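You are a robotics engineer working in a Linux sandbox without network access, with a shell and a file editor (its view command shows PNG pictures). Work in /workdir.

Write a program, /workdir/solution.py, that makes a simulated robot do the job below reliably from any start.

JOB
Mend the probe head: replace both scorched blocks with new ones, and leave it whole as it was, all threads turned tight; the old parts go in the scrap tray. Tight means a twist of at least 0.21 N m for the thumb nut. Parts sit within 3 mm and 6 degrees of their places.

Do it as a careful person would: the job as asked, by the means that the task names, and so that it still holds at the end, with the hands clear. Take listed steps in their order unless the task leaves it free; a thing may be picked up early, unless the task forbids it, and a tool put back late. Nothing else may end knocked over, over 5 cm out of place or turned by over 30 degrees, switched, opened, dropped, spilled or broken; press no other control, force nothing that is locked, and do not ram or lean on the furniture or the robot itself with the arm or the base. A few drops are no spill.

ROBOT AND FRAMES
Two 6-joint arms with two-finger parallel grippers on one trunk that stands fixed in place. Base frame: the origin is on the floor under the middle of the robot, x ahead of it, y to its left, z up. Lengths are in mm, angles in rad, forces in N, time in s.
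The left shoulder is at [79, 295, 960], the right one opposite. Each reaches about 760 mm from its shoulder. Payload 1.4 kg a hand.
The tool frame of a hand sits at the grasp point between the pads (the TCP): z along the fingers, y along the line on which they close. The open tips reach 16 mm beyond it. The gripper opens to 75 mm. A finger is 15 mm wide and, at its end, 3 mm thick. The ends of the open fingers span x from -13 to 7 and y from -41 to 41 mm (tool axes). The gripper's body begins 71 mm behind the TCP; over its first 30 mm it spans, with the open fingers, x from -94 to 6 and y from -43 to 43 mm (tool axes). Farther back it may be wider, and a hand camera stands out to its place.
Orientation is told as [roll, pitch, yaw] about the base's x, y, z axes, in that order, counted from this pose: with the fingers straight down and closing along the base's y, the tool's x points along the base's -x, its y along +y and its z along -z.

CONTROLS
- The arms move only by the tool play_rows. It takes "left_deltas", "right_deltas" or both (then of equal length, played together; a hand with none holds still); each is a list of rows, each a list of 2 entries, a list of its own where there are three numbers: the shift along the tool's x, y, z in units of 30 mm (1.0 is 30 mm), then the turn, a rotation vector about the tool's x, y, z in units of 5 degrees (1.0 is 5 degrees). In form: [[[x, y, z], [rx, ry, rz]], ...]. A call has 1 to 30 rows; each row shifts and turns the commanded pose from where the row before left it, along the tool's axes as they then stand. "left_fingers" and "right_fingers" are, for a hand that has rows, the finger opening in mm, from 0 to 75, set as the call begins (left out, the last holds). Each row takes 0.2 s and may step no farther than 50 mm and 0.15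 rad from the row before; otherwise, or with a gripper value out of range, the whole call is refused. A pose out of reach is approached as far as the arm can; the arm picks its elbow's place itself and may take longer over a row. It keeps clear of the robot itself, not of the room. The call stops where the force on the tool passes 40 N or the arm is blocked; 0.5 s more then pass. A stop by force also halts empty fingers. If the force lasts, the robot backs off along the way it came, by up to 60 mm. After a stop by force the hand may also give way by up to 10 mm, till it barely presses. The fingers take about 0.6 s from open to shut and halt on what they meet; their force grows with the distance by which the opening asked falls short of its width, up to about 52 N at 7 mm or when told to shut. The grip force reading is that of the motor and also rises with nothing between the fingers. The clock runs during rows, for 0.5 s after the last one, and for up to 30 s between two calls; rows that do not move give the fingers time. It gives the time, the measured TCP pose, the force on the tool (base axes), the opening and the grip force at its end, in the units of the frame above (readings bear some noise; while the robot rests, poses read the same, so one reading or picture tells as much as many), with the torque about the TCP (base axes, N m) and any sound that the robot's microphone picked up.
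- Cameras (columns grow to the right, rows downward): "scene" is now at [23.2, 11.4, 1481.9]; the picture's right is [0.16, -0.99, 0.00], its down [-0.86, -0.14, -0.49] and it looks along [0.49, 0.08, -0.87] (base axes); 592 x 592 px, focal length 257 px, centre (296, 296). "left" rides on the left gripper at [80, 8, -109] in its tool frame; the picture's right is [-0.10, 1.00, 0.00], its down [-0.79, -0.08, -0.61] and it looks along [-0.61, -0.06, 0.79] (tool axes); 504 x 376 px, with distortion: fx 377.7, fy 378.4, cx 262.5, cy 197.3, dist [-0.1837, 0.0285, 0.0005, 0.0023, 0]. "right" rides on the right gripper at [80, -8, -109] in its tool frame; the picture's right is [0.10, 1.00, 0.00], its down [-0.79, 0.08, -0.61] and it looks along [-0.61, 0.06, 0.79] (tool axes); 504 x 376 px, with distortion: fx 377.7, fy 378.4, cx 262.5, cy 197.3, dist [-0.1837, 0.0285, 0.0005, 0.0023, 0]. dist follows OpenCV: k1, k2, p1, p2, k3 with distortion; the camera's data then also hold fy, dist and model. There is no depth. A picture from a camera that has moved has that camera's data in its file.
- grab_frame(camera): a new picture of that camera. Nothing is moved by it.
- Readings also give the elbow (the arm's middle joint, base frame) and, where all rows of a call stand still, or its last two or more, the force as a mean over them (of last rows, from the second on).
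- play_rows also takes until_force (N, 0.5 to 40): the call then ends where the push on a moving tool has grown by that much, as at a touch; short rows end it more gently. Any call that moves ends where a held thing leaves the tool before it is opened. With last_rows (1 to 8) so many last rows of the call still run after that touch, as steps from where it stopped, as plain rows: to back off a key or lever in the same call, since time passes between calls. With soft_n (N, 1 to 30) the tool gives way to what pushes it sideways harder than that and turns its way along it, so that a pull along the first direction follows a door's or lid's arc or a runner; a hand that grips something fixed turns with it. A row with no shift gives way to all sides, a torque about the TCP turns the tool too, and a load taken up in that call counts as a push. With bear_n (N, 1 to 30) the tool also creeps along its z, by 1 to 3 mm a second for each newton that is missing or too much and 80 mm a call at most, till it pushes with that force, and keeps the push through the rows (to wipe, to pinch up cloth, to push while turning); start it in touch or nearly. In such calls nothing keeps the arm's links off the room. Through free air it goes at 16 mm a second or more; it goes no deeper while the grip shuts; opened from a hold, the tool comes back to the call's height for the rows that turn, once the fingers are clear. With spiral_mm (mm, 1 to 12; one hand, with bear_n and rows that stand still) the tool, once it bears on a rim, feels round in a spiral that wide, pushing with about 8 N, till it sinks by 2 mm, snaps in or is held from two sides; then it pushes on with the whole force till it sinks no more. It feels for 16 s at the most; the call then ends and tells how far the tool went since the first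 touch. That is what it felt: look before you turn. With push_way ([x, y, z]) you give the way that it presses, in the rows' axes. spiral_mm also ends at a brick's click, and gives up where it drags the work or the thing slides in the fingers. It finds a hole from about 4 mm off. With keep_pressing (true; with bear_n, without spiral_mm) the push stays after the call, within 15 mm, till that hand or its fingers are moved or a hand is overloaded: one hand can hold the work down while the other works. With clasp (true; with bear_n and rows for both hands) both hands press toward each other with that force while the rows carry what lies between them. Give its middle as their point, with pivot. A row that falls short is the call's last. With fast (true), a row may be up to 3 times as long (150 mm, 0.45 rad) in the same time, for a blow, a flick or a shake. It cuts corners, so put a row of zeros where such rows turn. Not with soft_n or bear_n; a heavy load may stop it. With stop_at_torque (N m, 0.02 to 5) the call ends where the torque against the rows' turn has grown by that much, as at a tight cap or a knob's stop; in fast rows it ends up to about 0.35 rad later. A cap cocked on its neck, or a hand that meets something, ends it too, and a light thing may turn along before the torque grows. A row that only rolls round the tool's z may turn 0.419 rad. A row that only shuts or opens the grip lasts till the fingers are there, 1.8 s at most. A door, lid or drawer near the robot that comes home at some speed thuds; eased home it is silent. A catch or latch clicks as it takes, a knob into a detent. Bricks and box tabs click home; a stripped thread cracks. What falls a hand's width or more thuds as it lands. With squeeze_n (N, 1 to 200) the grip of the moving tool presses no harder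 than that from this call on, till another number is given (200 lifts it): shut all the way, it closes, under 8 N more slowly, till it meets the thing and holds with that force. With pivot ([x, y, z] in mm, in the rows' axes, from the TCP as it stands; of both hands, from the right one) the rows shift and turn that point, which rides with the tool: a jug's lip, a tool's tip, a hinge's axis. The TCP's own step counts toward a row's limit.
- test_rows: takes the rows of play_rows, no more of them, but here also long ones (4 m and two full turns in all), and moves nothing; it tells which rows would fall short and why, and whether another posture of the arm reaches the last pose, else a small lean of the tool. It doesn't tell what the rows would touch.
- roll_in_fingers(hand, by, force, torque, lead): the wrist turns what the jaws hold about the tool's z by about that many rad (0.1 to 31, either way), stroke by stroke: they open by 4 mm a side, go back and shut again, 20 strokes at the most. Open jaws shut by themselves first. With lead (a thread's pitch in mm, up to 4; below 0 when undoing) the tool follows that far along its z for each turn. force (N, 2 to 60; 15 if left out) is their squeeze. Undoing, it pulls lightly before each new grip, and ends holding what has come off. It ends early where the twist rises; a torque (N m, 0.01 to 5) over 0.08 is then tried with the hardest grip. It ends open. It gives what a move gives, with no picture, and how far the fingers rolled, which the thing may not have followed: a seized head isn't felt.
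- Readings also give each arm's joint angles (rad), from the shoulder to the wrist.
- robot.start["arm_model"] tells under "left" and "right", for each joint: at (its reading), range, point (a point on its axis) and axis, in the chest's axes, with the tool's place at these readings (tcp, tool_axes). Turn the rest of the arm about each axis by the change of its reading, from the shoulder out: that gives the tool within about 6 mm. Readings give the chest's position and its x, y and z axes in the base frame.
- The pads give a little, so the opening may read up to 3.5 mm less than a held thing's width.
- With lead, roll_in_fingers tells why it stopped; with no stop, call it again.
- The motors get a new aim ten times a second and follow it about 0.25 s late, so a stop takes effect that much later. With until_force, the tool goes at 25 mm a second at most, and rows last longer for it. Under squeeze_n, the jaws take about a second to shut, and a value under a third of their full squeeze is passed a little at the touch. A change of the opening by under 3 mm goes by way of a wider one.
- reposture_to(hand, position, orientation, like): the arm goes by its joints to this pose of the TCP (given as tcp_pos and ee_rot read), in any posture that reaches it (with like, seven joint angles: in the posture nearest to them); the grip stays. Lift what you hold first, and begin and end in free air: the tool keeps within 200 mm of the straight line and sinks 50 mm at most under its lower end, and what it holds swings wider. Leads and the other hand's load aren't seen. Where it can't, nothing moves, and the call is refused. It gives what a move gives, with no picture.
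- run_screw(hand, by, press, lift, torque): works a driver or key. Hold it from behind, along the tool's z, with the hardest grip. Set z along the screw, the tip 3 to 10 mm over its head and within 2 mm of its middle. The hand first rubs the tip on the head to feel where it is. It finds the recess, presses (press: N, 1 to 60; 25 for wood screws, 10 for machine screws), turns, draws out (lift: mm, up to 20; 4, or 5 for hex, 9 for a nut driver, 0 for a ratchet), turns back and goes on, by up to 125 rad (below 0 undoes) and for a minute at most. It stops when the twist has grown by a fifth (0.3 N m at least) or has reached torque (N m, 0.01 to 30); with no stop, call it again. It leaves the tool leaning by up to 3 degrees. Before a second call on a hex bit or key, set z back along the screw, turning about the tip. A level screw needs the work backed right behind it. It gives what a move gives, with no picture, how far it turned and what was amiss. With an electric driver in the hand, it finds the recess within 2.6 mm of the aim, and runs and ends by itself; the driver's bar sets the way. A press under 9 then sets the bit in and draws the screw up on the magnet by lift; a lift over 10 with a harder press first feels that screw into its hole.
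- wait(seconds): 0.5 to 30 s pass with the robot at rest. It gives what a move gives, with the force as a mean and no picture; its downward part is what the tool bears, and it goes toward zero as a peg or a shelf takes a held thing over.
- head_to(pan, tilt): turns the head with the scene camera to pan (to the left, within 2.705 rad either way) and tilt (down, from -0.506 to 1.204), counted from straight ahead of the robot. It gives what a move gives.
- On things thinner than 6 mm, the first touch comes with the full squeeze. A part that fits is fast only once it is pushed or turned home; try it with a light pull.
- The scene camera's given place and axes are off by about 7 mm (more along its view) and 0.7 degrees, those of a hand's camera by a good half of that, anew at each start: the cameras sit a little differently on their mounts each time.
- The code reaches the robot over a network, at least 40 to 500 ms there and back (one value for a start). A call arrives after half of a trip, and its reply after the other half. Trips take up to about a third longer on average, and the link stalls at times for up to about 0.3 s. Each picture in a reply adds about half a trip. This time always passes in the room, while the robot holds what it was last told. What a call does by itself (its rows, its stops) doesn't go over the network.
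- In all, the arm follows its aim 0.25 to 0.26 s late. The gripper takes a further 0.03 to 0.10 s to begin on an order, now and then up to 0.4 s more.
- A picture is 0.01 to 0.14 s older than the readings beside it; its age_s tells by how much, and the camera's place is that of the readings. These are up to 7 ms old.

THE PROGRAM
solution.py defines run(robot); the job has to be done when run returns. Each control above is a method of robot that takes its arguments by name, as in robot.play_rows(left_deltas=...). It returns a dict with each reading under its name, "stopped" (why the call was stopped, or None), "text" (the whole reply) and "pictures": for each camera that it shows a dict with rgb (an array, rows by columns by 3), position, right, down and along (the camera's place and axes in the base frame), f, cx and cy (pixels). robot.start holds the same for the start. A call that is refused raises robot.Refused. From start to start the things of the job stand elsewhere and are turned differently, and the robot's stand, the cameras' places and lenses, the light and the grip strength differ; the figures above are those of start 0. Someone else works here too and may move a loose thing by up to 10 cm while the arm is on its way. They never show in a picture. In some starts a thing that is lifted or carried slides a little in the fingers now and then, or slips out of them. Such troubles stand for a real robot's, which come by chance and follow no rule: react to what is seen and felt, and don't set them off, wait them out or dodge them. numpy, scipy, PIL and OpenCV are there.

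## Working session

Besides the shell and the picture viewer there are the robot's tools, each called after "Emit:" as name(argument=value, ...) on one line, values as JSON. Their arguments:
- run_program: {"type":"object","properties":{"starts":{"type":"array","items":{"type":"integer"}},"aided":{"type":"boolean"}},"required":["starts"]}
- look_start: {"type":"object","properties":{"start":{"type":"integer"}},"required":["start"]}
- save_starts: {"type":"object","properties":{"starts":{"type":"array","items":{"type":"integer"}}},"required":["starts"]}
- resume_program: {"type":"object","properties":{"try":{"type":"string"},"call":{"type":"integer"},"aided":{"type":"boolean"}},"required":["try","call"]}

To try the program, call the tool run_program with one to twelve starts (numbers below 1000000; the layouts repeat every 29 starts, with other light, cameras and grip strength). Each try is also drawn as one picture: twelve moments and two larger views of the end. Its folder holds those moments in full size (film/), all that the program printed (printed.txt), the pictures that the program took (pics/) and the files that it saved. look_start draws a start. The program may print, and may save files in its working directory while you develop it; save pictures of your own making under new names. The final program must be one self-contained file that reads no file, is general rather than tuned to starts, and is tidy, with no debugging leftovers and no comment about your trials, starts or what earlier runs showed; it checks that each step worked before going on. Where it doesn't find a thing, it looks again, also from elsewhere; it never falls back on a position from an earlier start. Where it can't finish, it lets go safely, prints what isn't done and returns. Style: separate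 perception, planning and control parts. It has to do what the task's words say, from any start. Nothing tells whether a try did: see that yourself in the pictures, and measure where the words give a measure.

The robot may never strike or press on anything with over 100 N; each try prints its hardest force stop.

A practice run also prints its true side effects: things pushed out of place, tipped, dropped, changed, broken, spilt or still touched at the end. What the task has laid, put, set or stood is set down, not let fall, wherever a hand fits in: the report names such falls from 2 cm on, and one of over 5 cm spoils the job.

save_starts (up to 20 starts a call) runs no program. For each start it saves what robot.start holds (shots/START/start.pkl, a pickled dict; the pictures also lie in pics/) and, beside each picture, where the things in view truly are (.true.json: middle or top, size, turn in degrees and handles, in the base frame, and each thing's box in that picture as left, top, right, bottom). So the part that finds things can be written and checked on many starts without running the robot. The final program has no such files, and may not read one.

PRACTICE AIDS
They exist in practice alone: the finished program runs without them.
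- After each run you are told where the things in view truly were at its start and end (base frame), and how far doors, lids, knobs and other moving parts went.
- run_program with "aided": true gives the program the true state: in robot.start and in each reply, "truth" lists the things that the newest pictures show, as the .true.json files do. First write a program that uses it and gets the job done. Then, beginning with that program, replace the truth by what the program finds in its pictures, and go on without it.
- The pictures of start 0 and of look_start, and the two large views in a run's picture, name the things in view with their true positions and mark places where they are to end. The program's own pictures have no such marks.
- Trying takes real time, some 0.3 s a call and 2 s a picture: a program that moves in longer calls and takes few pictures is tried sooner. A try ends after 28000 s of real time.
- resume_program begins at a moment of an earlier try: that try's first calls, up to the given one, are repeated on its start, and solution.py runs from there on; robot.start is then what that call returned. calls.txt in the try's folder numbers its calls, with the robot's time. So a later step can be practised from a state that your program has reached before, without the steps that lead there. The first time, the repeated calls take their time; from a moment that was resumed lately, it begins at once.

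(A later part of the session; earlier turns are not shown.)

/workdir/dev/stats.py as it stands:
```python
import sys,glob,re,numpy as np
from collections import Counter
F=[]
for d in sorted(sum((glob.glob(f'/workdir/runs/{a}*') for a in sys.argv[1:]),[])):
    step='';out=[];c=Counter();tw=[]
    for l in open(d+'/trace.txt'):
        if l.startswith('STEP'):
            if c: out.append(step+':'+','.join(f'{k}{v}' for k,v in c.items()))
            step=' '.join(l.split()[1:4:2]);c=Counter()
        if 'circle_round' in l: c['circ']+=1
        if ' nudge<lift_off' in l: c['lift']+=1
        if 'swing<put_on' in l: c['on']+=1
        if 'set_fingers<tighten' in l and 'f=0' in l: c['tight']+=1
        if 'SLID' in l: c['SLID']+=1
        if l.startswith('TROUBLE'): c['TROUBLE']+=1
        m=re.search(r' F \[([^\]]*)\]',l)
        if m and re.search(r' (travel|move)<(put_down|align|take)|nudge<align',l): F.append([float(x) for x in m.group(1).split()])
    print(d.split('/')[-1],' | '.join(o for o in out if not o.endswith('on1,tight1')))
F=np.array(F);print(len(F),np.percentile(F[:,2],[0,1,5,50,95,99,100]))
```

Emit:
run_program(starts=[138,121,120,133,124,130,135,118,139,132,126,142])

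```text
start 138: the program ran to its end; ended at 860 s after 495 calls; force stops 0; side effects: none; picture: runs/022_start138/film.png
truly, at the start (base frame, mm): guard plate middle [424.0, 0.0, 757.0], turned -45.0 degrees; probe block middle [515.0, -185.0, 743.0], turned -66.0 degrees; probe block middle [411.0, 13.0, 747.0], turned -45.0 degrees; probe block middle [603.0, -170.0, 743.0], turned -69.0 degrees; probe block middle [465.0, -40.0, 747.0], turned -45.0 degrees; thumb nut middle [358.0, 66.0, 769.0], turned -45.0 degrees; thumb nut middle [491.0, -67.0, 769.0], turned -45.0 degrees; scorched block middle [384.0, 40.0, 747.0], turned -45.0 degrees; scorched block middle [438.0, -14.0, 747.0], turned -45.0 degrees; scrap tray top [200.0, 116.0, 724.0], turned -43.0 degrees; scrap tray middle [200.0, 116.0, 735.0], turned -43.0 degrees; green spares tray middle [549.0, -194.0, 728.0], turned -66.0 degrees; leaflet middle [627.0, 125.0, 853.0], turned -32.0 degrees
truly, at the end (base frame, mm): guard plate middle [425.0, -1.0, 757.0], turned -45.0 degrees; probe block middle [384.0, 40.0, 747.0], turned 135.0 degrees; probe block middle [261.0, 125.0, 743.0], turned -28.0 degrees; probe block middle [438.0, -14.0, 747.0], turned 135.0 degrees; probe block middle [228.0, 96.0, 745.0], turned -45.0 degrees; thumb nut middle [358.0, 66.0, 769.0], turned 121.0 degrees; thumb nut middle [491.0, -67.0, 769.0], turned 53.0 degrees; scorched block middle [222.0, 142.0, 743.0], turned -19.0 degrees; scorched block middle [201.0, 114.0, 743.0], turned -24.0 degrees; scrap tray top [204.0, 109.0, 724.0], turned -39.0 degrees; scrap tray middle [204.0, 109.0, 735.0], turned -39.0 degrees; mailer right back ear middle [7.0, 533.0, 721.0], turned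 to 0.0 degrees (shut 90.0, open 0.0); mailer right outer wall middle [-53.0, 463.0, 721.0], turned to 0.0 degrees (shut 90.0, open 0.0); mailer right lid wing middle [64.0, 608.0, 721.0], turned to 0.0 degrees (shut 90.0, open 0.0); mailer right front ear middle [-123.0, 404.0, 721.0], turned to -0.0 degrees (shut 90.0, open 0.0); green spares tray middle [549.0, -194.0, 728.0], turned -66.0 degrees
truly, parts that move: mailer right back ear turns from 90 (shut) to 0 (open) degrees: 0 at the start, 0 to 0 on the way, 0 at the end; mailer right outer wall turns from 90 (shut) to 0 (open) degrees: 0 at the start, 0 to 0 on the way, 0 at the end; mailer right lid wing turns from 90 (shut) to 0 (open) degrees: 0 at the start, 0 to 0 on the way, 0 at the end; mailer right front ear turns from 90 (shut) to 0 (open) degrees: -0 at the start, -0 to -0 on the way, -0 at the end; mailer right inner wall turns from 90 (shut) to 0 (open) degrees: 0 at the start, 0 to 0 on the way, 0 at the end; mailer right wall top turns from 90 (shut) to 0 (open) degrees: 0 at the start, 0 to 0 on the way, 0 at the end
The probe head is mended.

start 121: the program ran to its end; ended at 1122 s after 526 calls; force stops 0; side effects: none; picture: runs/022_start121/film.png
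truly, at the start (base frame, mm): guard plate middle [424.0, 0.0, 757.0], turned -45.0 degrees; probe block middle [628.0, -179.0, 743.0], turned 32.0 degrees; probe block middle [411.0, 13.0, 747.0], turned -45.0 degrees; probe block middle [682.0, -145.0, 743.0], turned 38.0 degrees; probe block middle [465.0, -40.0, 747.0], turned -45.0 degrees; thumb nut middle [358.0, 66.0, 769.0], turned -45.0 degrees; thumb nut middle [491.0, -67.0, 769.0], turned -45.0 degrees; scorched block middle [384.0, 40.0, 747.0], turned -45.0 degrees; scorched block middle [438.0, -14.0, 747.0], turned -45.0 degrees; scrap tray top [198.0, 121.0, 724.0], turned -44.0 degrees; scrap tray middle [198.0, 121.0, 735.0], turned -44.0 degrees; leaflet middle [663.0, 160.0, 853.0], turned -35.0 degrees; green spares tray middle [655.0, -162.0, 728.0], turned -58.0 degrees
truly, at the end (base frame, mm): guard plate middle [425.0, 0.0, 757.0], turned -45.0 degrees; probe block middle [384.0, 40.0, 747.0], turned -46.0 degrees; probe block middle [479.0, 72.0, 739.0], turned -75.0 degrees; probe block middle [438.0, -14.0, 747.0], turned 135.0 degrees; probe block middle [465.0, -40.0, 747.0], turned -45.0 degrees; thumb nut middle [358.0, 66.0, 769.0], turned -42.0 degrees; thumb nut middle [491.0, -67.0, 769.0], turned 88.0 degrees; scorched block middle [225.0, 151.0, 743.0], turned -29.0 degrees; scorched block middle [222.0, 112.0, 743.0], turned 61.0 degrees; scrap tray top [198.0, 121.0, 724.0], turned -44.0 degrees; scrap tray middle [198.0, 121.0, 735.0], turned -44.0 degrees; mailer right back ear middle [7.0, 533.0, 721.0], turned to 0.0 degrees (shut 90.0, open 0.0); mailer right outer wall middle [-53.0, 463.0, 721.0], turned to 0.0 degrees (shut 90.0, open 0.0); mailer right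 lid wing middle [64.0, 608.0, 721.0], turned to 0.0 degrees (shut 90.0, open 0.0); mailer right front ear middle [-123.0, 404.0, 721.0], turned to -0.0 degrees (shut 90.0, open 0.0)
truly, parts that move: mailer right back ear turns from 90 (shut) to 0 (open) degrees: 0 at the start, 0 to 0 on the way, 0 at the end; mailer right outer wall turns from 90 (shut) to 0 (open) degrees: 0 at the start, 0 to 0 on the way, 0 at the end; mailer right lid wing turns from 90 (shut) to 0 (open) degrees: 0 at the start, 0 to 0 on the way, 0 at the end; mailer right front ear turns from 90 (shut) to 0 (open) degrees: -0 at the start, -0 to -0 on the way, -0 at the end; mailer right inner wall turns from 90 (shut) to 0 (open) degrees: 0 at the start, 0 to 0 on the way, 0 at the end; mailer right wall top turns from 90 (shut) to 0 (open) degrees: 0 at the start, 0 to 0 on the way, 0 at the end
Could not scrap the block from socket 1: the scrap tray was no longer where it had been.
The probe head is mended.

start 120: the program ran to its end; ended at 1008 s after 560 calls; force stops 0; side effects: none; picture: runs/022_start120/film.png
truly, at the start (base frame, mm): guard plate middle [460.0, -35.0, 757.0], turned -45.0 degrees; probe block middle [593.0, -157.0, 743.0], turned -77.0 degrees; probe block middle [446.0, -22.0, 747.0], turned -45.0 degrees; probe block middle [631.0, -182.0, 743.0], turned 146.0 degrees; probe block middle [500.0, -76.0, 747.0], turned -45.0 degrees; thumb nut middle [393.0, 31.0, 769.0], turned -45.0 degrees; thumb nut middle [526.0, -102.0, 769.0], turned -45.0 degrees; scorched block middle [419.0, 5.0, 747.0], turned -45.0 degrees; scorched block middle [473.0, -49.0, 747.0], turned -45.0 degrees; scrap tray top [271.0, 136.0, 724.0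], turned -54.0 degrees; scrap tray middle [271.0, 136.0, 735.0], turned -54.0 degrees; green spares tray middle [583.0, -208.0, 728.0], turned -32.0 degrees; leaflet middle [612.0, 178.0, 853.0], turned -24.0 degrees
truly, at the end (base frame, mm): guard plate middle [459.0, -35.0, 757.0], turned -45.0 degrees; probe block middle [419.0, 5.0, 747.0], turned -45.0 degrees; probe block middle [446.0, -22.0, 747.0], turned -45.0 degrees; probe block middle [473.0, -49.0, 747.0], turned -45.0 degrees; probe block middle [500.0, -76.0, 747.0], turned -45.0 degrees; thumb nut middle [393.0, 31.0, 769.0], turned 89.0 degrees; thumb nut middle [526.0, -102.0, 769.0], turned 124.0 degrees; scorched block middle [286.0, 147.0, 743.0], turned 141.0 degrees; scorched block middle [263.0, 111.0, 743.0], turned -38.0 degrees; scrap tray top [271.0, 136.0, 724.0], turned -54.0 degrees; scrap tray middle [271.0, 136.0, 735.0], turned -54.0 degrees; mailer right lid wing middle [100.0, 573.0, 721.0], turned to 0.0 degrees (shut 90.0, open 0.0); mailer right front ear middle [-88.0, 368.0, 721.0], turned to -0.0 degrees (shut 90.0, open 0.0); mailer back wall middle [-47.0, 589.0, 721.0], turned to -0.0 degrees (shut 90.0, open 0.0); mailer middle [-113.0, 523.0, 721.0], turned -45.0 degrees
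truly, parts that move: mailer right lid wing turns from 90 (shut) to 0 (open) degrees: 0 at the start, 0 to 0 on the way, 0 at the end; mailer right front ear turns from 90 (shut) to 0 (open) degrees: -0 at the start, -0 to -0 on the way, -0 at the end; mailer back wall turns from 90 (shut) to 0 (open) degrees: -0 at the start, -0 to -0 on the way, -0 at the end; mailer right inner wall turns from 90 (shut) to 0 (open) degrees: 0 at the start, 0 to 0 on the way, 0 at the end; mailer right wall top turns from 90 (shut) to 0 (open) degrees: 0 at the start, 0 to 0 on the way, 0 at the end; mailer right outer wall turns from 90 (shut) to 0 (open) degrees: 0 at the start, 0 to 0 on the way, 0 at the end; mailer right back ear turns from 90 (shut) to 0 (open) degrees: 0 at the start, 0 to 0 on the way, 0 at the end
Could not scrap the block from socket 3: the fingers met something on their way down to the block from socket 3.
Could not fit the spare block 2: the spare block 2 slipped out of the fingers.
The probe head is mended.

start 133: the program ran to its end; ended at 893 s after 522 calls; force stops 0; side effects: none; picture: runs/022_start133/film.png
truly, at the start (base frame, mm): guard plate middle [460.0, -35.0, 757.0], turned -45.0 degrees; probe block middle [677.0, -173.0, 743.0], turned 66.0 degrees; probe block middle [446.0, -22.0, 747.0], turned -45.0 degrees; probe block middle [715.0, -204.0, 743.0], turned 100.0 degrees; thumb nut middle [393.0, 31.0, 769.0], turned -45.0 degrees; thumb nut middle [526.0, -102.0, 769.0], turned -45.0 degrees; scorched block middle [419.0, 5.0, 747.0], turned -45.0 degrees; scorched block middle [473.0, -49.0, 747.0], turned -45.0 degrees; scrap tray top [270.0, 139.0, 724.0], turned -73.0 degrees; scrap tray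 middle [270.0, 139.0, 735.0], turned -73.0 degrees; leaflet middle [657.0, 105.0, 853.0], turned -44.0 degrees; green spares tray middle [682.0, -202.0, 728.0], turned -39.0 degrees
truly, at the end (base frame, mm): guard plate middle [460.0, -35.0, 757.0], turned -45.0 degrees; probe block middle [419.0, 5.0, 747.0], turned 135.0 degrees; probe block middle [446.0, -22.0, 747.0], turned -45.0 degrees; probe block middle [473.0, -49.0, 747.0], turned -45.0 degrees; probe block middle [500.0, -76.0, 747.0], turned -45.0 degrees; thumb nut middle [393.0, 31.0, 769.0], turned 178.0 degrees; thumb nut middle [526.0, -102.0, 769.0], turned 62.0 degrees; scorched block middle [301.0, 140.0, 743.0], turned 153.0 degrees; scorched block middle [254.0, 121.0, 743.0], turned -117.0 degrees; scrap tray top [271.0, 139.0, 724.0], turned -73.0 degrees; scrap tray middle [271.0, 139.0, 735.0], turned -73.0 degrees; mailer right lid wing middle [100.0, 573.0, 721.0], turned to 0.0 degrees (shut 90.0, open 0.0); mailer right front ear middle [-88.0, 368.0, 721.0], turned to -0.0 degrees (shut 90.0, open 0.0); mailer back wall middle [-47.0, 589.0, 721.0], turned to -0.0 degrees (shut 90.0, open 0.0)
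truly, parts that move: mailer right lid wing turns from 90 (shut) to 0 (open) degrees: 0 at the start, 0 to 0 on the way, 0 at the end; mailer right front ear turns from 90 (shut) to 0 (open) degrees: -0 at the start, -0 to -0 on the way, -0 at the end; mailer back wall turns from 90 (shut) to 0 (open) degrees: -0 at the start, -0 to -0 on the way, -0 at the end; mailer right inner wall turns from 90 (shut) to 0 (open) degrees: 0 at the start, 0 to 0 on the way, 0 at the end; mailer right back ear turns from 90 (shut) to 0 (open) degrees: 0 at the start, 0 to 0 on the way, 0 at the end
The probe head is mended.

start 124: the program ran to its end; ended at 1091 s after 597 calls; force stops 0; side effects: none; picture: runs/022_start124/film.png
truly, at the start (base frame, mm): guard plate middle [495.0, 71.0, 757.0], turned -45.0 degrees; probe block middle [642.0, -172.0, 743.0], turned 66.0 degrees; probe block middle [482.0, 84.0, 747.0], turned -45.0 degrees; probe block middle [645.0, -116.0, 743.0], turned 136.0 degrees; probe block middle [535.0, 30.0, 747.0], turned -45.0 degrees; thumb nut middle [429.0, 137.0, 769.0], turned -45.0 degrees; thumb nut middle [561.0, 4.0, 769.0], turned -45.0 degrees; scorched block middle [455.0, 111.0, 747.0], turned -45.0 degrees; scrap tray top [290.0, 207.0, 724.0], turned -33.0 degrees; scrap tray middle [290.0, 207.0, 735.0], turned -33.0 degrees; leaflet middle [602.0, 233.0, 853.0], turned -47.0 degrees; green spares tray middle [655.0, -143.0, 728.0], turned -24.0 degrees; mailer right inner wall middle [67.0, 485.0, 721.0], turned to 0.0 degrees (shut 90.0, open 0.0)
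truly, at the end (base frame, mm): guard plate middle [495.0, 71.0, 757.0], turned -45.0 degrees; probe block middle [535.0, 30.0, 747.0], turned -45.0 degrees; thumb nut middle [429.0, 137.0, 769.0], turned 104.0 degrees; thumb nut middle [561.0, 4.0, 769.0], turned 11.0 degrees; scorched block middle [320.0, 225.0, 743.0], turned -18.0 degrees; scorched block middle [260.0, 192.0, 743.0], turned 72.0 degrees; scrap tray top [290.0, 207.0, 724.0], turned -33.0 degrees; scrap tray middle [290.0, 207.0, 735.0], turned -33.0 degrees; mailer right outer wall middle [18.0, 534.0, 721.0], turned to 0.0 degrees (shut 90.0, open 0.0); mailer right back ear middle [77.0, 604.0, 721.0], turned to 0.0 degrees (shut 90.0, open 0.0)
truly, parts that move: mailer right inner wall turns from 90 (shut) to 0 (open) degrees: 0 at the start, 0 to 0 on the way, 0 at the end; mailer right wall top turns from 90 (shut) to 0 (open) degrees: 0 at the start, 0 to 0 on the way, 0 at the end; mailer right outer wall turns from 90 (shut) to 0 (open) degrees: 0 at the start, 0 to 0 on the way, 0 at the end; mailer right back ear turns from 90 (shut) to 0 (open) degrees: 0 at the start, 0 to 0 on the way, 0 at the end; mailer right lid wing turns from 90 (shut) to 0 (open) degrees: 0 at the start, 0 to 0 on the way, 0 at the end
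Could not fit the spare block 2: no hand can take the spare block 2 to its place.
The probe head is mended.

start 130: the program ran to its end; ended at 907 s after 480 calls; force stops 0; side effects: none; picture: runs/022_start130/film.png
truly, at the start (base frame, mm): guard plate middle [389.0, 35.0, 757.0], turned -45.0 degrees; probe block middle [521.0, -176.0, 743.0], turned -31.0 degrees; probe block middle [375.0, 49.0, 747.0], turned -45.0 degrees; probe block middle [581.0, -170.0, 743.0], turned 40.0 degrees; probe block middle [429.0, -5.0, 747.0], turned -45.0 degrees; thumb nut middle [322.0, 102.0, 769.0], turned -45.0 degrees; thumb nut middle [455.0, -31.0, 769.0], turned -45.0 degrees; scorched block middle [349.0, 76.0, 747.0], turned -45.0 degrees; scorched block middle [402.0, 22.0, 747.0], turned -45.0 degrees; scrap tray top [246.0, 232.0, 724.0], turned -29.0 degrees; scrap tray middle [246.0, 232.0, 735.0], turned -29.0 degrees; leaflet middle [550.0, 282.0, 853.0], turned -48.0 degrees; green spares tray middle [554.0, -188.0, 728.0], turned -56.0 degrees
truly, at the end (base frame, mm): guard plate middle [389.0, 36.0, 757.0], turned -45.0 degrees; probe block middle [349.0, 76.0, 747.0], turned 135.0 degrees; probe block middle [375.0, 49.0, 747.0], turned -45.0 degrees; probe block middle [402.0, 22.0, 747.0], turned -45.0 degrees; probe block middle [429.0, -5.0, 747.0], turned -45.0 degrees; thumb nut middle [322.0, 102.0, 769.0], turned 120.0 degrees; thumb nut middle [455.0, -31.0, 769.0], turned -150.0 degrees; scorched block middle [251.0, 206.0, 743.0], turned -74.0 degrees; scorched block middle [273.0, 248.0, 743.0], turned -104.0 degrees; scrap tray top [246.0, 232.0, 724.0], turned -29.0 degrees; scrap tray middle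 [246.0, 232.0, 735.0], turned -29.0 degrees; leaflet middle [550.0, 282.0, 853.0], turned -48.0 degrees; mailer right back ear middle [-29.0, 569.0, 721.0], turned to 0.0 degrees (shut 90.0, open 0.0); mailer right outer wall middle [-88.0, 499.0, 721.0], turned to 0.0 degrees (shut 90.0, open 0.0); mailer right front ear middle [-159.0, 439.0, 721.0], turned to -0.0 degrees (shut 90.0, open 0.0)
truly, parts that move: mailer right back ear turns from 90 (shut) to 0 (open) degrees: 0 at the start, 0 to 0 on the way, 0 at the end; mailer right outer wall turns from 90 (shut) to 0 (open) degrees: 0 at the start, 0 to 0 on the way, 0 at the end; mailer right lid wing turns from 90 (shut) to 0 (open) degrees: 0 at the start, 0 to 0 on the way, 0 at the end; mailer right front ear turns from 90 (shut) to 0 (open) degrees: -0 at the start, -0 to -0 on the way, -0 at the end; mailer right inner wall turns from 90 (shut) to 0 (open) degrees: 0 at the start, 0 to 0 on the way, 0 at the end; mailer right wall top turns from 90 (shut) to 0 (open) degrees: 0 at the start, 0 to 0 on the way, 0 at the end
Could not fit the spare block 1: the spare block 1 is no longer where it was.
The probe head is mended.

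start 135: the program ran to its end; ended at 1013 s after 552 calls; force stops 0; side effects: none; picture: runs/022_start135/film.png
truly, at the start (base frame, mm): guard plate middle [424.0, 71.0, 757.0], turned -45.0 degrees; probe block middle [643.0, -70.0, 743.0], turned 175.0 degrees; probe block middle [411.0, 84.0, 747.0], turned -45.0 degrees; probe block middle [676.0, -18.0, 743.0], turned 88.0 degrees; probe block middle [465.0, 30.0, 747.0], turned -45.0 degrees; thumb nut middle [358.0, 137.0, 769.0], turned -45.0 degrees; thumb nut middle [491.0, 4.0, 769.0], turned -45.0 degrees; scorched block middle [384.0, 111.0, 747.0], turned -45.0 degrees; scorched block middle [438.0, 57.0, 747.0], turned -45.0 degrees; scrap tray top [238.0, 251.0, 724.0], turned -35.0 degrees; scrap tray middle [238.0, 251.0, 735.0], turned -35.0 degrees; leaflet middle [524.0, 308.0, 853.0], turned -50.0 degrees; green spares tray middle [671.0, -50.0, 728.0], turned -8.0 degrees
truly, at the end (base frame, mm): guard plate middle [424.0, 70.0, 757.0], turned -45.0 degrees; probe block middle [384.0, 111.0, 747.0], turned 135.0 degrees; probe block middle [411.0, 84.0, 747.0], turned -45.0 degrees; probe block middle [438.0, 57.0, 747.0], turned 135.0 degrees; probe block middle [465.0, 31.0, 748.0], turned -45.0 degrees; thumb nut middle [358.0, 137.0, 769.0], turned 3.0 degrees; thumb nut middle [491.0, 4.0, 769.0], turned 67.0 degrees; scorched block middle [219.0, 239.0, 743.0], turned 70.0 degrees; scorched block middle [270.0, 266.0, 743.0], turned 40.0 degrees; scrap tray top [238.0, 251.0, 724.0], turned -35.0 degrees; scrap tray middle [238.0, 251.0, 735.0], turned -35.0 degrees; leaflet middle [524.0, 308.0, 853.0], turned -50.0 degrees; mailer right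 outer wall middle [-53.0, 534.0, 721.0], turned to 0.0 degrees (shut 90.0, open 0.0); mailer right front ear middle [-123.0, 474.0, 721.0], turned to -0.0 degrees (shut 90.0, open 0.0)
truly, parts that move: mailer right inner wall turns from 90 (shut) to 0 (open) degrees: 0 at the start, 0 to 0 on the way, 0 at the end; mailer right wall top turns from 90 (shut) to 0 (open) degrees: 0 at the start, 0 to 0 on the way, 0 at the end; mailer right outer wall turns from 90 (shut) to 0 (open) degrees: 0 at the start, 0 to 0 on the way, 0 at the end; mailer right back ear turns from 90 (shut) to 0 (open) degrees: 0 at the start, 0 to 0 on the way, 0 at the end; mailer right front ear turns from 90 (shut) to 0 (open) degrees: -0 at the start, -0 to -0 on the way, -0 at the end
The probe head is mended.

start 118: the program ran to its end; ended at 2243 s after 1542 calls; force stops 0; side effects: none; picture: runs/022_start118/film.png
truly, at the start (base frame, mm): guard plate middle [500.0, -50.0, 757.0], turned -90.0 degrees; probe block middle [477.0, -320.0, 743.0], turned 7.0 degrees; probe block middle [500.0, -31.0, 747.0], turned -90.0 degrees; probe block middle [541.0, -312.0, 743.0], turned 13.0 degrees; probe block middle [500.0, -107.0, 747.0], turned -90.0 degrees; thumb nut middle [500.0, 44.0, 769.0], turned -90.0 degrees; thumb nut middle [500.0, -144.0, 769.0], turned -90.0 degrees; scorched block middle [500.0, 7.0, 747.0], turned -90.0 degrees; scorched block middle [500.0, -69.0, 747.0], turned -90.0 degrees; scrap tray top [562.0, 153.0, 724.0], turned -100.0 degrees; scrap tray middle [562.0, 153.0, 735.0], turned -100.0 degrees; green spares tray middle [509.0, -316.0, 728.0], turned -83.0 degrees; fuse carton middle [430.0, 435.0, 728.0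], turned -95.0 degrees
truly, at the end (base frame, mm): guard plate middle [501.0, -73.0, 774.0], turned -90.0 degrees; probe block middle [500.0, -69.0, 747.0], turned 90.0 degrees; probe block middle [500.0, -31.0, 747.0], turned -90.0 degrees; probe block middle [500.0, 7.0, 747.0], turned 90.0 degrees; probe block middle [500.0, -107.0, 747.0], turned -90.0 degrees; thumb nut middle [415.0, 133.0, 728.0], turned -98.0 degrees; thumb nut middle [389.0, -161.0, 728.0], turned -127.0 degrees; scorched block middle [582.0, 149.0, 743.0], turned -40.0 degrees; scorched block middle [525.0, 151.0, 743.0], turned -10.0 degrees; scrap tray top [562.0, 153.0, 724.0], turned -100.0 degrees; fuse carton middle [430.0, 435.0, 728.0], turned -95.0 degrees; green spares tray middle [509.0, -316.0, 728.0], turned -83.0 degrees; screw carton middle [530.0, 438.0, 728.0], turned -87.0 degrees; mailer right inner wall middle [490.0, 546.0, 721.0], turned to 0.0 degrees (shut 90.0, open 0.0)
truly, parts that move: mailer right front ear turns from 90 (shut) to 0 (open) degrees: -0 at the start, -0 to -0 on the way, -0 at the end; mailer right inner wall turns from 90 (shut) to 0 (open) degrees: 0 at the start, 0 to 0 on the way, 0 at the end
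Could not unscrew the right thumb nut: the right thumb nut slipped out of the fingers.
Could not put the guard plate back: the guard plate does not go in.
Could not put the guard plate back: the guard plate does not go in.
Could not put the guard plate back: the guard plate does not go in.
Could not put the guard plate back: the guard plate does not go in.
Could not put the guard plate back: the guard plate does not go in.
Could not set the guard plate down: there is no place to set the guard plate down.
Could not set the guard plate down: there is no place to set the guard plate down.
Could not set the guard plate down: there is no place to set the guard plate down.
Not done: the guard plate in its seat; the left thumb nut tight; the right thumb nut tight.

start 139: the program ran to its end; ended at 366 s after 171 calls; force stops 0; side effects: none; picture: runs/022_start139/film.png
truly, at the start (base frame, mm): guard plate middle [300.0, -300.0, 757.0], turned -90.0 degrees; probe block middle [239.0, -489.0, 743.0], turned -11.0 degrees; probe block middle [300.0, -281.0, 747.0], turned -90.0 degrees; probe block middle [297.0, -471.0, 743.0], turned 3.0 degrees; probe block middle [300.0, -357.0, 747.0], turned -90.0 degrees; thumb nut middle [300.0, -206.0, 769.0], turned -90.0 degrees; thumb nut middle [300.0, -394.0, 769.0], turned -90.0 degrees; scorched block middle [300.0, -243.0, 747.0], turned -90.0 degrees; scorched block middle [300.0, -319.0, 747.0], turned -90.0 degrees; scrap tray top [263.0, -48.0, 724.0], turned -79.0 degrees; scrap tray middle [263.0, -48.0, 735.0], turned -79.0 degrees; fuse carton middle [230.0, 185.0, 728.0], turned -95.0 degrees; green spares tray middle [271.0, -495.0, 728.0], turned -101.0 degrees; screw carton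 middle [330.0, 188.0, 728.0], turned -87.0 degrees; leaflet middle [545.0, -338.0, 853.0], turned -76.0 degrees; mailer right inner wall middle [290.0, 296.0, 721.0], turned to 0.0 degrees (shut 90.0, open 0.0)
truly, at the end (base frame, mm): guard plate middle [409.0, 0.0, 724.0], turned -75.0 degrees; probe block middle [239.0, -489.0, 743.0], turned -11.0 degrees; probe block middle [300.0, -281.0, 747.0], turned -90.0 degrees; probe block middle [297.0, -471.0, 743.0], turned 3.0 degrees; probe block middle [300.0, -357.0, 747.0], turned -90.0 degrees; thumb nut middle [407.0, -435.0, 728.0], turned -125.0 degrees; thumb nut middle [408.0, -374.0, 728.0], turned 129.0 degrees; scorched block middle [290.0, -36.0, 743.0], turned -80.0 degrees; scorched block middle [300.0, -319.0, 747.0], turned -90.0 degrees; scrap tray top [263.0, -48.0, 724.0], turned -79.0 degrees; mailer right front ear middle [198.0, 373.0, 721.0], turned to -0.0 degrees (shut 90.0, open 0.0); mailer right wall top middle [290.0, 330.0, 721.0], turned to 0.0 degrees (shut 90.0, open 0.0); mailer right outer wall middle [290.0, 365.0, 721.0], turned to 0.0 degrees (shut 90.0, open 0.0); mailer right inner wall middle [290.0, 296.0, 721.0], turned to 0.0 degrees (shut 90.0, open 0.0); fuse carton middle [230.0, 185.0, 728.0], turned -95.0 degrees; mailer front wall middle [197.0, 500.0, 721.0], turned to 0.0 degrees (shut 90.0, open 0.0)
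truly, parts that move: mailer right inner wall turns from 90 (shut) to 0 (open) degrees: 0 at the start, 0 to 0 on the way, 0 at the end; mailer right front ear turns from 90 (shut) to 0 (open) degrees: -0 at the start, -0 to -0 on the way, -0 at the end; mailer right wall top turns from 90 (shut) to 0 (open) degrees: 0 at the start, 0 to 0 on the way, 0 at the end; mailer right outer wall turns from 90 (shut) to 0 (open) degrees: 0 at the start, 0 to 0 on the way, 0 at the end; mailer front wall turns from 90 (shut) to 0 (open) degrees: 0 at the start, 0 to 0 on the way, 0 at the end
Could not scrap the block from socket 1: there is no place to set the block from socket 1 down.
Could not set the block from socket 1 down: there is no place to set the block from socket 1 down.
Could not set the block from socket 1 down: there is no place to set the block from socket 1 down.
Could not set the block from socket 1 down: there is no place to set the block from socket 1 down.
Could not set the block from socket 1 down: there is no place to set the block from socket 1 down.
Could not set the block from socket 1 down: there is no place to set the block from socket 1 down.
Not done: the scorched blocks replaced; the old blocks in the scrap tray; the guard plate in its seat; the left thumb nut tight; the right thumb nut tight.

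start 132: the program ran to its end; ended at 881 s after 507 calls; force stops 0; side effects: none; picture: runs/022_start132/film.png
truly, at the start (base frame, mm): guard plate middle [460.0, -35.0, 757.0], turned -45.0 degrees; probe block middle [722.0, -171.0, 743.0], turned 82.0 degrees; probe block middle [446.0, -22.0, 747.0], turned -45.0 degrees; probe block middle [704.0, -100.0, 743.0], turned 88.0 degrees; probe block middle [500.0, -76.0, 747.0], turned -45.0 degrees; thumb nut middle [393.0, 31.0, 769.0], turned -45.0 degrees; thumb nut middle [526.0, -102.0, 769.0], turned -45.0 degrees; scorched block middle [419.0, 5.0, 747.0], turned -45.0 degrees; scorched block middle [473.0, -49.0, 747.0], turned -45.0 degrees; scrap tray top [269.0, 124.0, 724.0], turned -47.0 degrees; scrap tray middle [269.0, 124.0, 735.0], turned -47.0 degrees; leaflet middle [497.0, 197.0, 853.0], turned -51.0 degrees
truly, at the end (base frame, mm): guard plate middle [460.0, -36.0, 757.0], turned -45.0 degrees; probe block middle [473.0, -49.0, 747.0], turned -45.0 degrees; probe block middle [446.0, -22.0, 747.0], turned -45.0 degrees; probe block middle [419.0, 5.0, 747.0], turned -45.0 degrees; probe block middle [500.0, -76.0, 747.0], turned -45.0 degrees; thumb nut middle [393.0, 31.0, 769.0], turned 152.0 degrees; thumb nut middle [526.0, -102.0, 769.0], turned 145.0 degrees; scorched block middle [264.0, 99.0, 743.0], turned -62.0 degrees; scorched block middle [299.0, 133.0, 743.0], turned 149.0 degrees; scrap tray top [269.0, 124.0, 724.0], turned -47.0 degrees; scrap tray middle [269.0, 124.0, 735.0], turned -47.0 degrees; leaflet middle [497.0, 197.0, 853.0], turned -51.0 degrees; mailer right lid wing middle [100.0, 573.0, 721.0], turned to 0.0 degrees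 (shut 90.0, open 0.0); mailer right front ear middle [-88.0, 368.0, 721.0], turned to -0.0 degrees (shut 90.0, open 0.0); mailer back wall middle [-47.0, 589.0, 721.0], turned to -0.0 degrees (shut 90.0, open 0.0)
truly, parts that move: mailer right back ear turns from 90 (shut) to 0 (open) degrees: 0 at the start, 0 to 0 on the way, 0 at the end; mailer right lid wing turns from 90 (shut) to 0 (open) degrees: 0 at the start, 0 to 0 on the way, 0 at the end; mailer right front ear turns from 90 (shut) to 0 (open) degrees: -0 at the start, -0 to -0 on the way, -0 at the end; mailer back wall turns from 90 (shut) to 0 (open) degrees: -0 at the start, -0 to -0 on the way, -0 at the end; mailer right inner wall turns from 90 (shut) to 0 (open) degrees: 0 at the start, 0 to 0 on the way, 0 at the end; mailer right wall top turns from 90 (shut) to 0 (open) degrees: 0 at the start, 0 to 0 on the way, 0 at the end
The probe head is mended.

start 126: the program ran to its end; ended at 920 s after 537 calls; force stops 0; side effects: none; picture: runs/022_start126/film.png
truly, at the start (base frame, mm): guard plate middle [495.0, -71.0, 757.0], turned -45.0 degrees; probe block middle [658.0, -233.0, 743.0], turned -111.0 degrees; probe block middle [482.0, -57.0, 747.0], turned -45.0 degrees; probe block middle [695.0, -255.0, 743.0], turned 44.0 degrees; probe block middle [535.0, -111.0, 747.0], turned -45.0 degrees; thumb nut middle [429.0, -4.0, 769.0], turned -45.0 degrees; thumb nut middle [561.0, -137.0, 769.0], turned -45.0 degrees; scorched block middle [455.0, -31.0, 747.0], turned -45.0 degrees; scorched block middle [508.0, -84.0, 747.0], turned -45.0 degrees; scrap tray top [394.0, 187.0, 724.0], turned -37.0 degrees; scrap tray middle [394.0, 187.0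, 735.0], turned -37.0 degrees
truly, at the end (base frame, mm): guard plate middle [495.0, -71.0, 757.0], turned -45.0 degrees; probe block middle [455.0, -31.0, 747.0], turned 135.0 degrees; probe block middle [482.0, -57.0, 747.0], turned -45.0 degrees; probe block middle [508.0, -84.0, 747.0], turned -45.0 degrees; probe block middle [535.0, -111.0, 747.0], turned -45.0 degrees; thumb nut middle [429.0, -4.0, 769.0], turned -175.0 degrees; thumb nut middle [561.0, -137.0, 769.0], turned 29.0 degrees; scorched block middle [386.0, 147.0, 743.0], turned 68.0 degrees; scorched block middle [354.0, 173.0, 743.0], turned 68.0 degrees; scrap tray top [394.0, 187.0, 724.0], turned -37.0 degrees; mailer right lid wing middle [135.0, 537.0, 721.0], turned to 0.0 degrees (shut 90.0, open 0.0); scrap tray middle [394.0, 187.0, 735.0], turned -37.0 degrees; mailer back wall middle [-12.0, 554.0, 721.0], turned to -0.0 degrees (shut 90.0, open 0.0); mailer middle [-78.0, 488.0, 721.0], turned -45.0 degrees; mailer lid middle [53.0, 618.0, 721.0], turned to -0.0 degrees (shut 90.0, open 0.0); mailer front wall middle [-143.0, 422.0, 721.0], turned to 0.0 degrees (shut 90.0, open 0.0)
truly, parts that move: mailer right lid wing turns from 90 (shut) to 0 (open) degrees: 0 at the start, 0 to 0 on the way, 0 at the end; mailer back wall turns from 90 (shut) to 0 (open) degrees: -0 at the start, -0 to -0 on the way, -0 at the end; mailer lid turns from 90 (shut) to 0 (open) degrees: -0 at the start, -0 to -0 on the way, -0 at the end; mailer tuck flap turns from 90 (shut) to 0 (open) degrees: -0 at the start, -0 to -0 on the way, -0 at the end; mailer front wall turns from 90 (shut) to 0 (open) degrees: 0 at the start, 0 to 0 on the way, 0 at the end; mailer right inner wall turns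 from 90 (shut) to 0 (open) degrees: 0 at the start, 0 to 0 on the way, 0 at the end; mailer right wall top turns from 90 (shut) to 0 (open) degrees: 0 at the start, 0 to 0 on the way, 0 at the end; mailer right back ear turns from 90 (shut) to 0 (open) degrees: 0 at the start, 0 to 0 on the way, 0 at the end
The probe head is mended.

start 142: the program ran to its end; ended at 813 s after 482 calls; force stops 0; side effects: none; picture: runs/022_start142/film.png
truly, at the start (base frame, mm): guard plate middle [424.0, 0.0, 757.0], turned -45.0 degrees; probe block middle [524.0, -181.0, 743.0], turned 18.0 degrees; probe block middle [411.0, 13.0, 747.0], turned -45.0 degrees; probe block middle [585.0, -162.0, 743.0], turned 24.0 degrees; probe block middle [465.0, -40.0, 747.0], turned -45.0 degrees; thumb nut middle [358.0, 66.0, 769.0], turned -45.0 degrees; thumb nut middle [491.0, -67.0, 769.0], turned -45.0 degrees; scorched block middle [384.0, 40.0, 747.0], turned -45.0 degrees; scorched block middle [438.0, -14.0, 747.0], turned -45.0 degrees; scrap tray top [224.0, 106.0, 724.0], turned -50.0 degrees; scrap tray middle [224.0, 106.0, 735.0], turned -50.0 degrees; green spares tray middle [554.0, -172.0, 728.0], turned -72.0 degrees; leaflet middle [626.0, 195.0, 853.0], turned -42.0 degrees
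truly, at the end (base frame, mm): guard plate middle [425.0, 0.0, 757.0], turned -45.0 degrees; probe block middle [384.0, 40.0, 747.0], turned -45.0 degrees; probe block middle [411.0, 13.0, 747.0], turned -45.0 degrees; probe block middle [438.0, -14.0, 747.0], turned -45.0 degrees; probe block middle [465.0, -40.0, 747.0], turned -45.0 degrees; thumb nut middle [358.0, 66.0, 769.0], turned -173.0 degrees; thumb nut middle [491.0, -67.0, 769.0], turned -46.0 degrees; scorched block middle [244.0, 123.0, 743.0], turned -95.0 degrees; scorched block middle [216.0, 69.0, 743.0], turned 55.0 degrees; scrap tray top [224.0, 106.0, 724.0], turned -50.0 degrees; scrap tray middle [224.0, 106.0, 735.0], turned -50.0 degrees; mailer right back ear middle [7.0, 533.0, 721.0], turned to 0.0 degrees (shut 90.0, open 0.0); mailer right outer wall middle [-53.0, 463.0, 721.0], turned to 0.0 degrees (shut 90.0, open 0.0); mailer right lid wing middle [64.0, 608.0, 721.0], turned to 0.0 degrees (shut 90.0, open 0.0); mailer right front ear middle [-123.0, 404.0, 721.0], turned to -0.0 degrees (shut 90.0, open 0.0)
truly, parts that move: mailer right back ear turns from 90 (shut) to 0 (open) degrees: 0 at the start, 0 to 0 on the way, 0 at the end; mailer right outer wall turns from 90 (shut) to 0 (open) degrees: 0 at the start, 0 to 0 on the way, 0 at the end; mailer right lid wing turns from 90 (shut) to 0 (open) degrees: 0 at the start, 0 to 0 on the way, 0 at the end; mailer right front ear turns from 90 (shut) to 0 (open) degrees: -0 at the start, -0 to -0 on the way, -0 at the end; mailer right inner wall turns from 90 (shut) to 0 (open) degrees: 0 at the start, 0 to 0 on the way, 0 at the end; mailer right wall top turns from 90 (shut) to 0 (open) degrees: 0 at the start, 0 to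 0 on the way, 0 at the end
The probe head is mended.
```

```bash
cd /workdir; python dev/stats.py 022 | cut -c1-300; grep -n "STEP\|TROUBLE" runs/022_start138/trace.txt runs/022_start121/trace.txt | cut -d/ -f2- | cut -c1-140
```

```text
022_start118 unscrew right:TROUBLE1 | put guard:circ24,lift4,TROUBLE1 | put guard:circ24,lift4,TROUBLE1 | put guard:circ24,lift4,TROUBLE1 | put guard:circ24,lift4,TROUBLE1 | put guard:circ24,lift4,SLID1,TROUBLE1 | set guard:TROUBLE1 | set guard:TROUBLE1 | set guard:TROUBLE1
022_start120 scrap block:TROUBLE1 | fit spare:TROUBLE1
022_start121 scrap block:TROUBLE1 | fit spare:SLID1 | put guard:circ3
022_start124 fit spare:SLID1 | fit spare:TROUBLE1
022_start126 fit spare:SLID1
022_start130 fit spare:TROUBLE1
022_start132 fit spare:SLID1
022_start133 
022_start135 fit spare:SLID1 | fit spare:SLID1
022_start138 
022_start139 scrap block:SLID1,TROUBLE1 | set block:TROUBLE1 | set block:TROUBLE1 | set block:TROUBLE1 | set block:TROUBLE1 | set block:TROUBLE1
022_start142 
407 [-3.  -2.  -1.7  0.   2.   2.   2. ]
022_start138/trace.txt:1:STEP find the probe head and the trays from call 0 t 0.0
022_start138/trace.txt:4:STEP unscrew the left thumb nut from call 5 t 9.5
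022_start138/trace.txt:69:STEP unscrew the right thumb nut from call 71 t 152.5
022_start138/trace.txt:138:STEP take the guard plate off from call 141 t 297.3
022_start138/trace.txt:155:STEP find the scorched blocks from call 158 t 320.4
022_start138/trace.txt:158:STEP scrap the block from socket 1 from call 161 t 324.1
022_start138/trace.txt:185:STEP scrap the block from socket 3 from call 186 t 362.5
022_start138/trace.txt:211:STEP find the spare blocks from call 210 t 398.4
022_start138/trace.txt:215:STEP fit the spare block 2 from call 213 t 404.3
022_start138/trace.txt:251:STEP fit the spare block 1 from call 248 t 448.6
022_start138/trace.txt:307:STEP put the guard plate back from call 302 t 527.3
022_start138/trace.txt:348:STEP screw the left thumb nut on tight from call 342 t 571.1
022_start138/trace.txt:422:STEP screw the right thumb nut on tight from call 415 t 710.5
022_start138/trace.txt:502:STEP park the left arm from call 494 t 856.3
022_start138/trace.txt:503:STEP park the right arm from call 494 t 856.3
022_start121/trace.txt:1:STEP find the probe head and the trays from call 0 t 0.0
022_start121/trace.txt:4:STEP unscrew the left thumb nut from call 5 t 10.7
022_start121/trace.txt:68:STEP unscrew the right thumb nut from call 70 t 178.3
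022_start121/trace.txt:137:STEP take the guard plate off from call 140 t 349.5
022_start121/trace.txt:152:STEP find the scorched blocks from call 155 t 377.2
022_start121/trace.txt:155:STEP scrap the block from socket 1 from call 158 t 381.3
022_start121/trace.txt:186:TROUBLE the scrap tray was no longer where it had been
022_start121/trace.txt:187:STEP scrap the block from socket 1 from call 189 t 443.5
022_start121/trace.txt:209:STEP scrap the block from socket 3 from call 208 t 482.9
022_start121/trace.txt:236:STEP find the spare blocks from call 233 t 531.9
022_start121/trace.txt:240:STEP fit the spare block 1 from call 236 t 538.6
022_start121/trace.txt:275:STEP fit the spare block 2 from call 269 t 590.1
022_start121/trace.txt:330:STEP put the guard plate back from call 322 t 679.6
022_start121/trace.txt:393:STEP screw the left thumb nut on tight from call 384 t 778.9
022_start121/trace.txt:464:STEP screw the right thumb nut on tight from call 454 t 946.7
022_start121/trace.txt:536:STEP park the left arm from call 525 t 1116.8
022_start121/trace.txt:537:STEP park the right arm from call 525 t 1116.8
```

View /workdir/runs/022_start138/film.png

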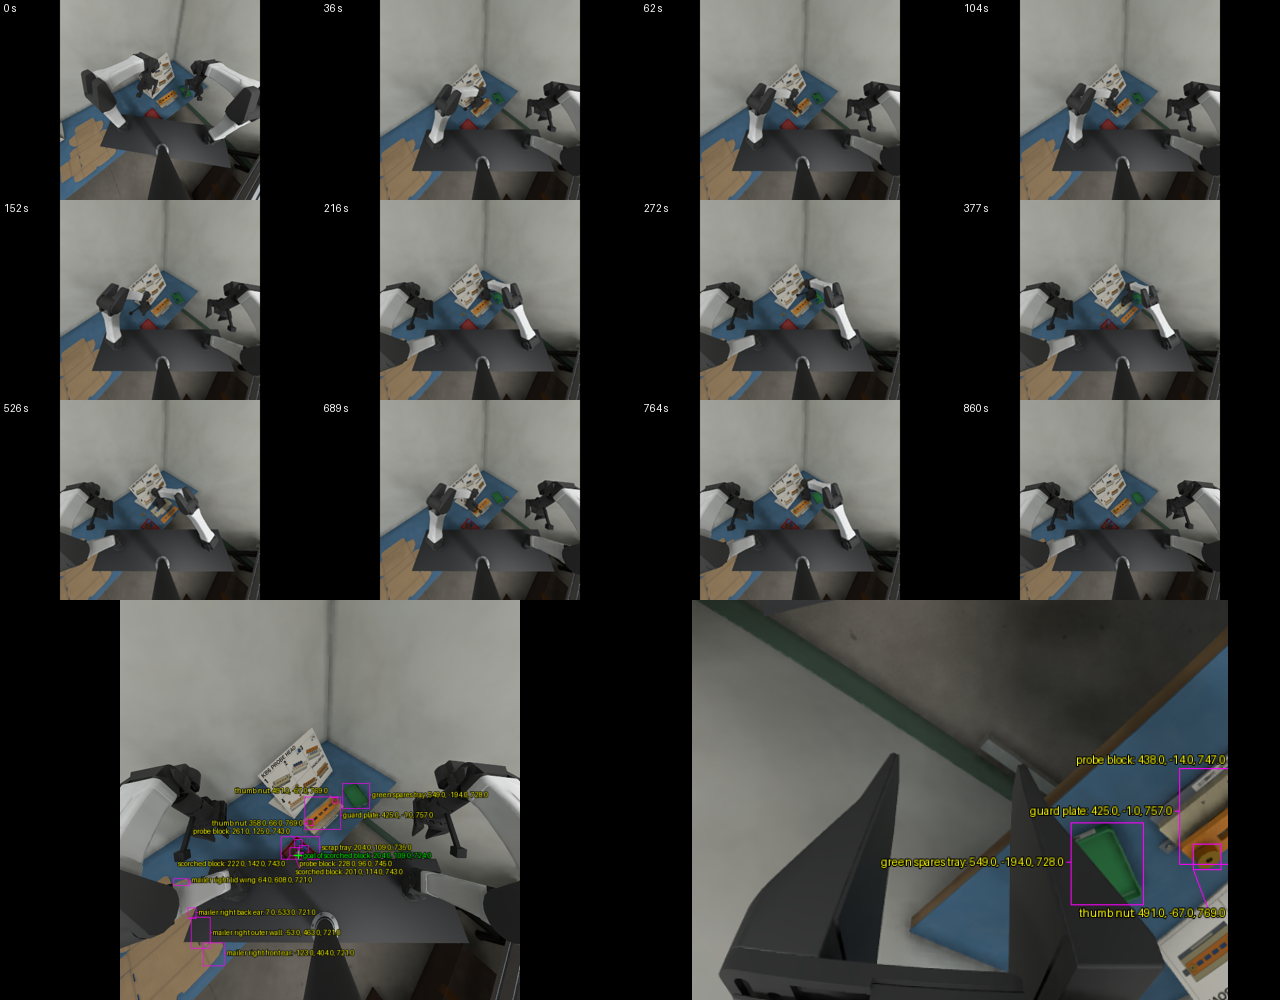

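```bash
cd /workdir; dev/tv 022_start138 158 210 | sed -E 's/\] \[[^]]*\] F/] F/; s/ Tz [-0-9.]+//' | grep -v "sink<" | cut -c1-170; cat dev/vw.py
```

```text
STEP scrap the block from socket 1 from call 161 t 324.1
[162] r travel<pick f=36 tcp [-46.9 1.8 71.1] lag [-2 -0.4 1] F [-4 -2 0] w 36.0 
[164] LOOK r make_sure_of<pick<fetch<scrap fixed=True [2.6 -1.3 -0.9] [-0.22 -0.21 -0.45] tilt 23
[165] r move<take f=36 tcp [-53.3 -0.1 63.5] lag [-0.2 0.3 2.1] F [4 2 -1] w 36.0 
[166] r take<pick tcp [-52.9 0 37.9] lag [-0.7 0.2 0.6] F [0 0 1] w 36.0 
[167] r settle<take tcp [-53 -1 36.6] lag [0.1 0.8 1] F [0 0 1] w 36.0 
[168] r set_fingers<take f=0 tcp [-53.4 -0.2 36.6] lag [-0.2 0 1] F [-2 -3 1] w 23.1 
[169] r take<pick tcp [-52.7 -1.3 57.3] lag [0.2 1.5 4.1] F [2 0 -2] w 23.1 load [-56.3 -1.5 28.7] 
[170] r travel<put_down tcp [-240.1 -45.9 68.3] lag [-0.5 0.5 0.3] F [-2 -2 1] w 22.8 load [-243.4 -46.9 39.7] 
[172] LOOK r look_with_load<put_down<scrap fixed=False [-0.1 -0.3 -0.1] [-0.09 0.05 -0.01] tilt 24
 hold (array([-0.5, 0.2, 0.1]), array([0 , 0.1, 0])) 
 tray red [2.7 -0.3] 0.4
[173] r move<put_down tcp [-240.9 -44.9 42.7] lag [1.4 -0.9 -2.8] F [-1 -1 1] w 22.8 load [-244.2 -45.8 13.8] 
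[182] r let_go<put_down tcp [-243.3 -44.8 31.4] lag [3.2 -3.1 -7.3] F [2 1 7] w 22.8 
[183] r set_fingers<let_go f=32 tcp [-240.2 -44.1 27.7] lag [0.5 -1.3 -3.6] F [2 -1 4] w 32.0 
[184] r let_go<put_down tcp [-240.2 -45.9 51.3] lag [1.5 0.4 2.7] F [1 1 -2] w 32.0 
[186] LOOK r make_sure_of<scrap fixed=False [0.1 0 0] [0 0 0] tilt 24
 tray red [0.5 0] -0.1
 see block from socket 1 True [0.6 0 0] 0.5 dz 0.7
STEP scrap the block from socket 3 from call 186 t 362.5
[187] r travel<pick f=36 tcp [28.3 1.6 75.9] lag [-1.3 -0.9 -0.7] F [0 0 0] w 36.0 
[189] LOOK r make_sure_of<pick<fetch<scrap fixed=True [-0.5 -0.9 0] [-0.13 0.14 -0.08] tilt 24
[190] r move<take f=36 tcp [22.6 -1.9 63.9] lag [1.1 1.5 1.7] F [2 1 -1] w 36.0 
[191] r settle<take tcp [22.7 0.2 64.9] lag [0.4 1.2 0.8] F [-6 -2 1] w 36.0 
[192] r take<pick tcp [21.1 -1.7 42.4] lag [2.7 1.2 -2.5] F [0 0 1] w 36.0 
[193] r settle<take tcp [22.7 0.5 39.6] lag [1.6 1 -1.6] F [-6 -2 1] w 36.0 
[194] r set_fingers<take f=0 tcp [22.9 -0.2 39.4] lag [2 1.6 -1.5] F [-3 -1 2] w 23.1 
[195] r take<pick tcp [22.6 1.9 59.2] lag [0.9 0.1 2.7] F [3 1 -1] w 23.1 load [18.7 1.9 27.7] 
[196] r travel<put_down tcp [-221.6 -74 72.7] lag [0.9 0.4 -1.2] F [0 0 0] w 23.1 load [-225.1 -75.1 41.2] 
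[198] LOOK r look_with_load<put_down<scrap fixed=False [-0.1 -0.1 -0.1] [0 0 0] tilt 24
 hold (array([0.1, -0.2, 0.3]), array([0 , -0.1, -0.1])) 
 tray red [0.5 -0.6] -0.4
[199] r move<put_down tcp [-226.5 -75.8 48.4] lag [6.3 -2.6 -5.9] F [-1 0 1] w 23.1 load [-231.3 -77.5 16.9] 
[206] r let_go<put_down tcp [-225.3 -74.6 34.3] lag [4.8 -2.9 -7.2] F [0 0 6] w 23.1 
[207] r set_fingers<let_go f=32 tcp [-223.1 -75.1 31.5] lag [3.6 -1 -4.4] F [0 0 4] w 32.0 
[208] r let_go<put_down tcp [-221.7 -74.1 55.6] lag [1.7 -0.2 1.3] F [0 1 -1] w 32.0 
[210] LOOK r make_sure_of<scrap fixed=False [0 0 0.1] [0 0 0] tilt 25
 tray red [2.5 -7] 4.0
 see block from socket 3 True [-6.4 5.4 0] 3.4 dz 2.6
"""rebuild views of a run from its notes"""
from dl import *
_C={}
def load(run):
    if run not in _C:
        _C.clear();d=run if run.startswith('/') else f'/workdir/runs/{run}'
        _C[run]=(pickle.load(open(d+'/log.pkl','rb')),pickle.load(open(d+'/notes.pkl','rb')))
    return _C[run]
def view(run,n):
    L,N=load(run);k=N[n];o=L[k['i']][2];pic=Picture(o['pictures'][k['side']]);hide_fingers(pic,k['side'],k['opening'],k['tic'])
    v=View(pic,k['camera'],k['tool'],k['fixed']);S=Scene(k['head']);S.trays=dict(k['trays']);S.leaflet=k['leaflet']
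    for name,kind,state,place,secure,seat in k['parts']:
        p=Part(name,kind,place,seat);p.state=state;p.secure=secure;S.parts.append(p)
    k['truth']=o.get('truth')
    return v,S,k
def crop(v,items,centre,half=60,scale=4,text='',gamma=.65,mask=False):
    pic=v.picture;c=v.pixels(np.array([centre]))[0][0];x0,y0=(np.rint(c)-half).astype(int)
    im=(255*(np.clip(pic.rgb[...,::-1],0,255)/255)**gamma).astype(np.uint8)
    if mask: im[pic.hidden]=im[pic.hidden]//2+np.uint8([60,0,60])
    im=cv2.warpAffine(im,np.array([[scale,0,(.5-x0)*scale-.5],[0,scale,(.5-y0)*scale-.5]],float),(2*half*scale,)*2,flags=cv2.INTER_CUBIC)
    for shape,place,col in items:
        for p in Outline(pic,shape,inverse(v.camera)@place).pixels:
            cv2.circle(im,(int(((p[0]-x0+.5)*scale-.5)*16),int(((p[1]-y0+.5)*scale-.5)*16)),18,col,-1,cv2.LINE_AA,4)
    cv2.putText(im,text,(4,14),0,.5,(255,255,255),1,cv2.LINE_AA)
    return im
def sheet(ims,cols,name='a'):
    ims=list(ims)+[ims[0]*0]*(-len(ims)%cols)
    cv2.imwrite(f'/workdir/v/{name}.png',np.vstack([np.hstack(ims[i:i+cols]) for i in range(0,len(ims),cols)]))
```

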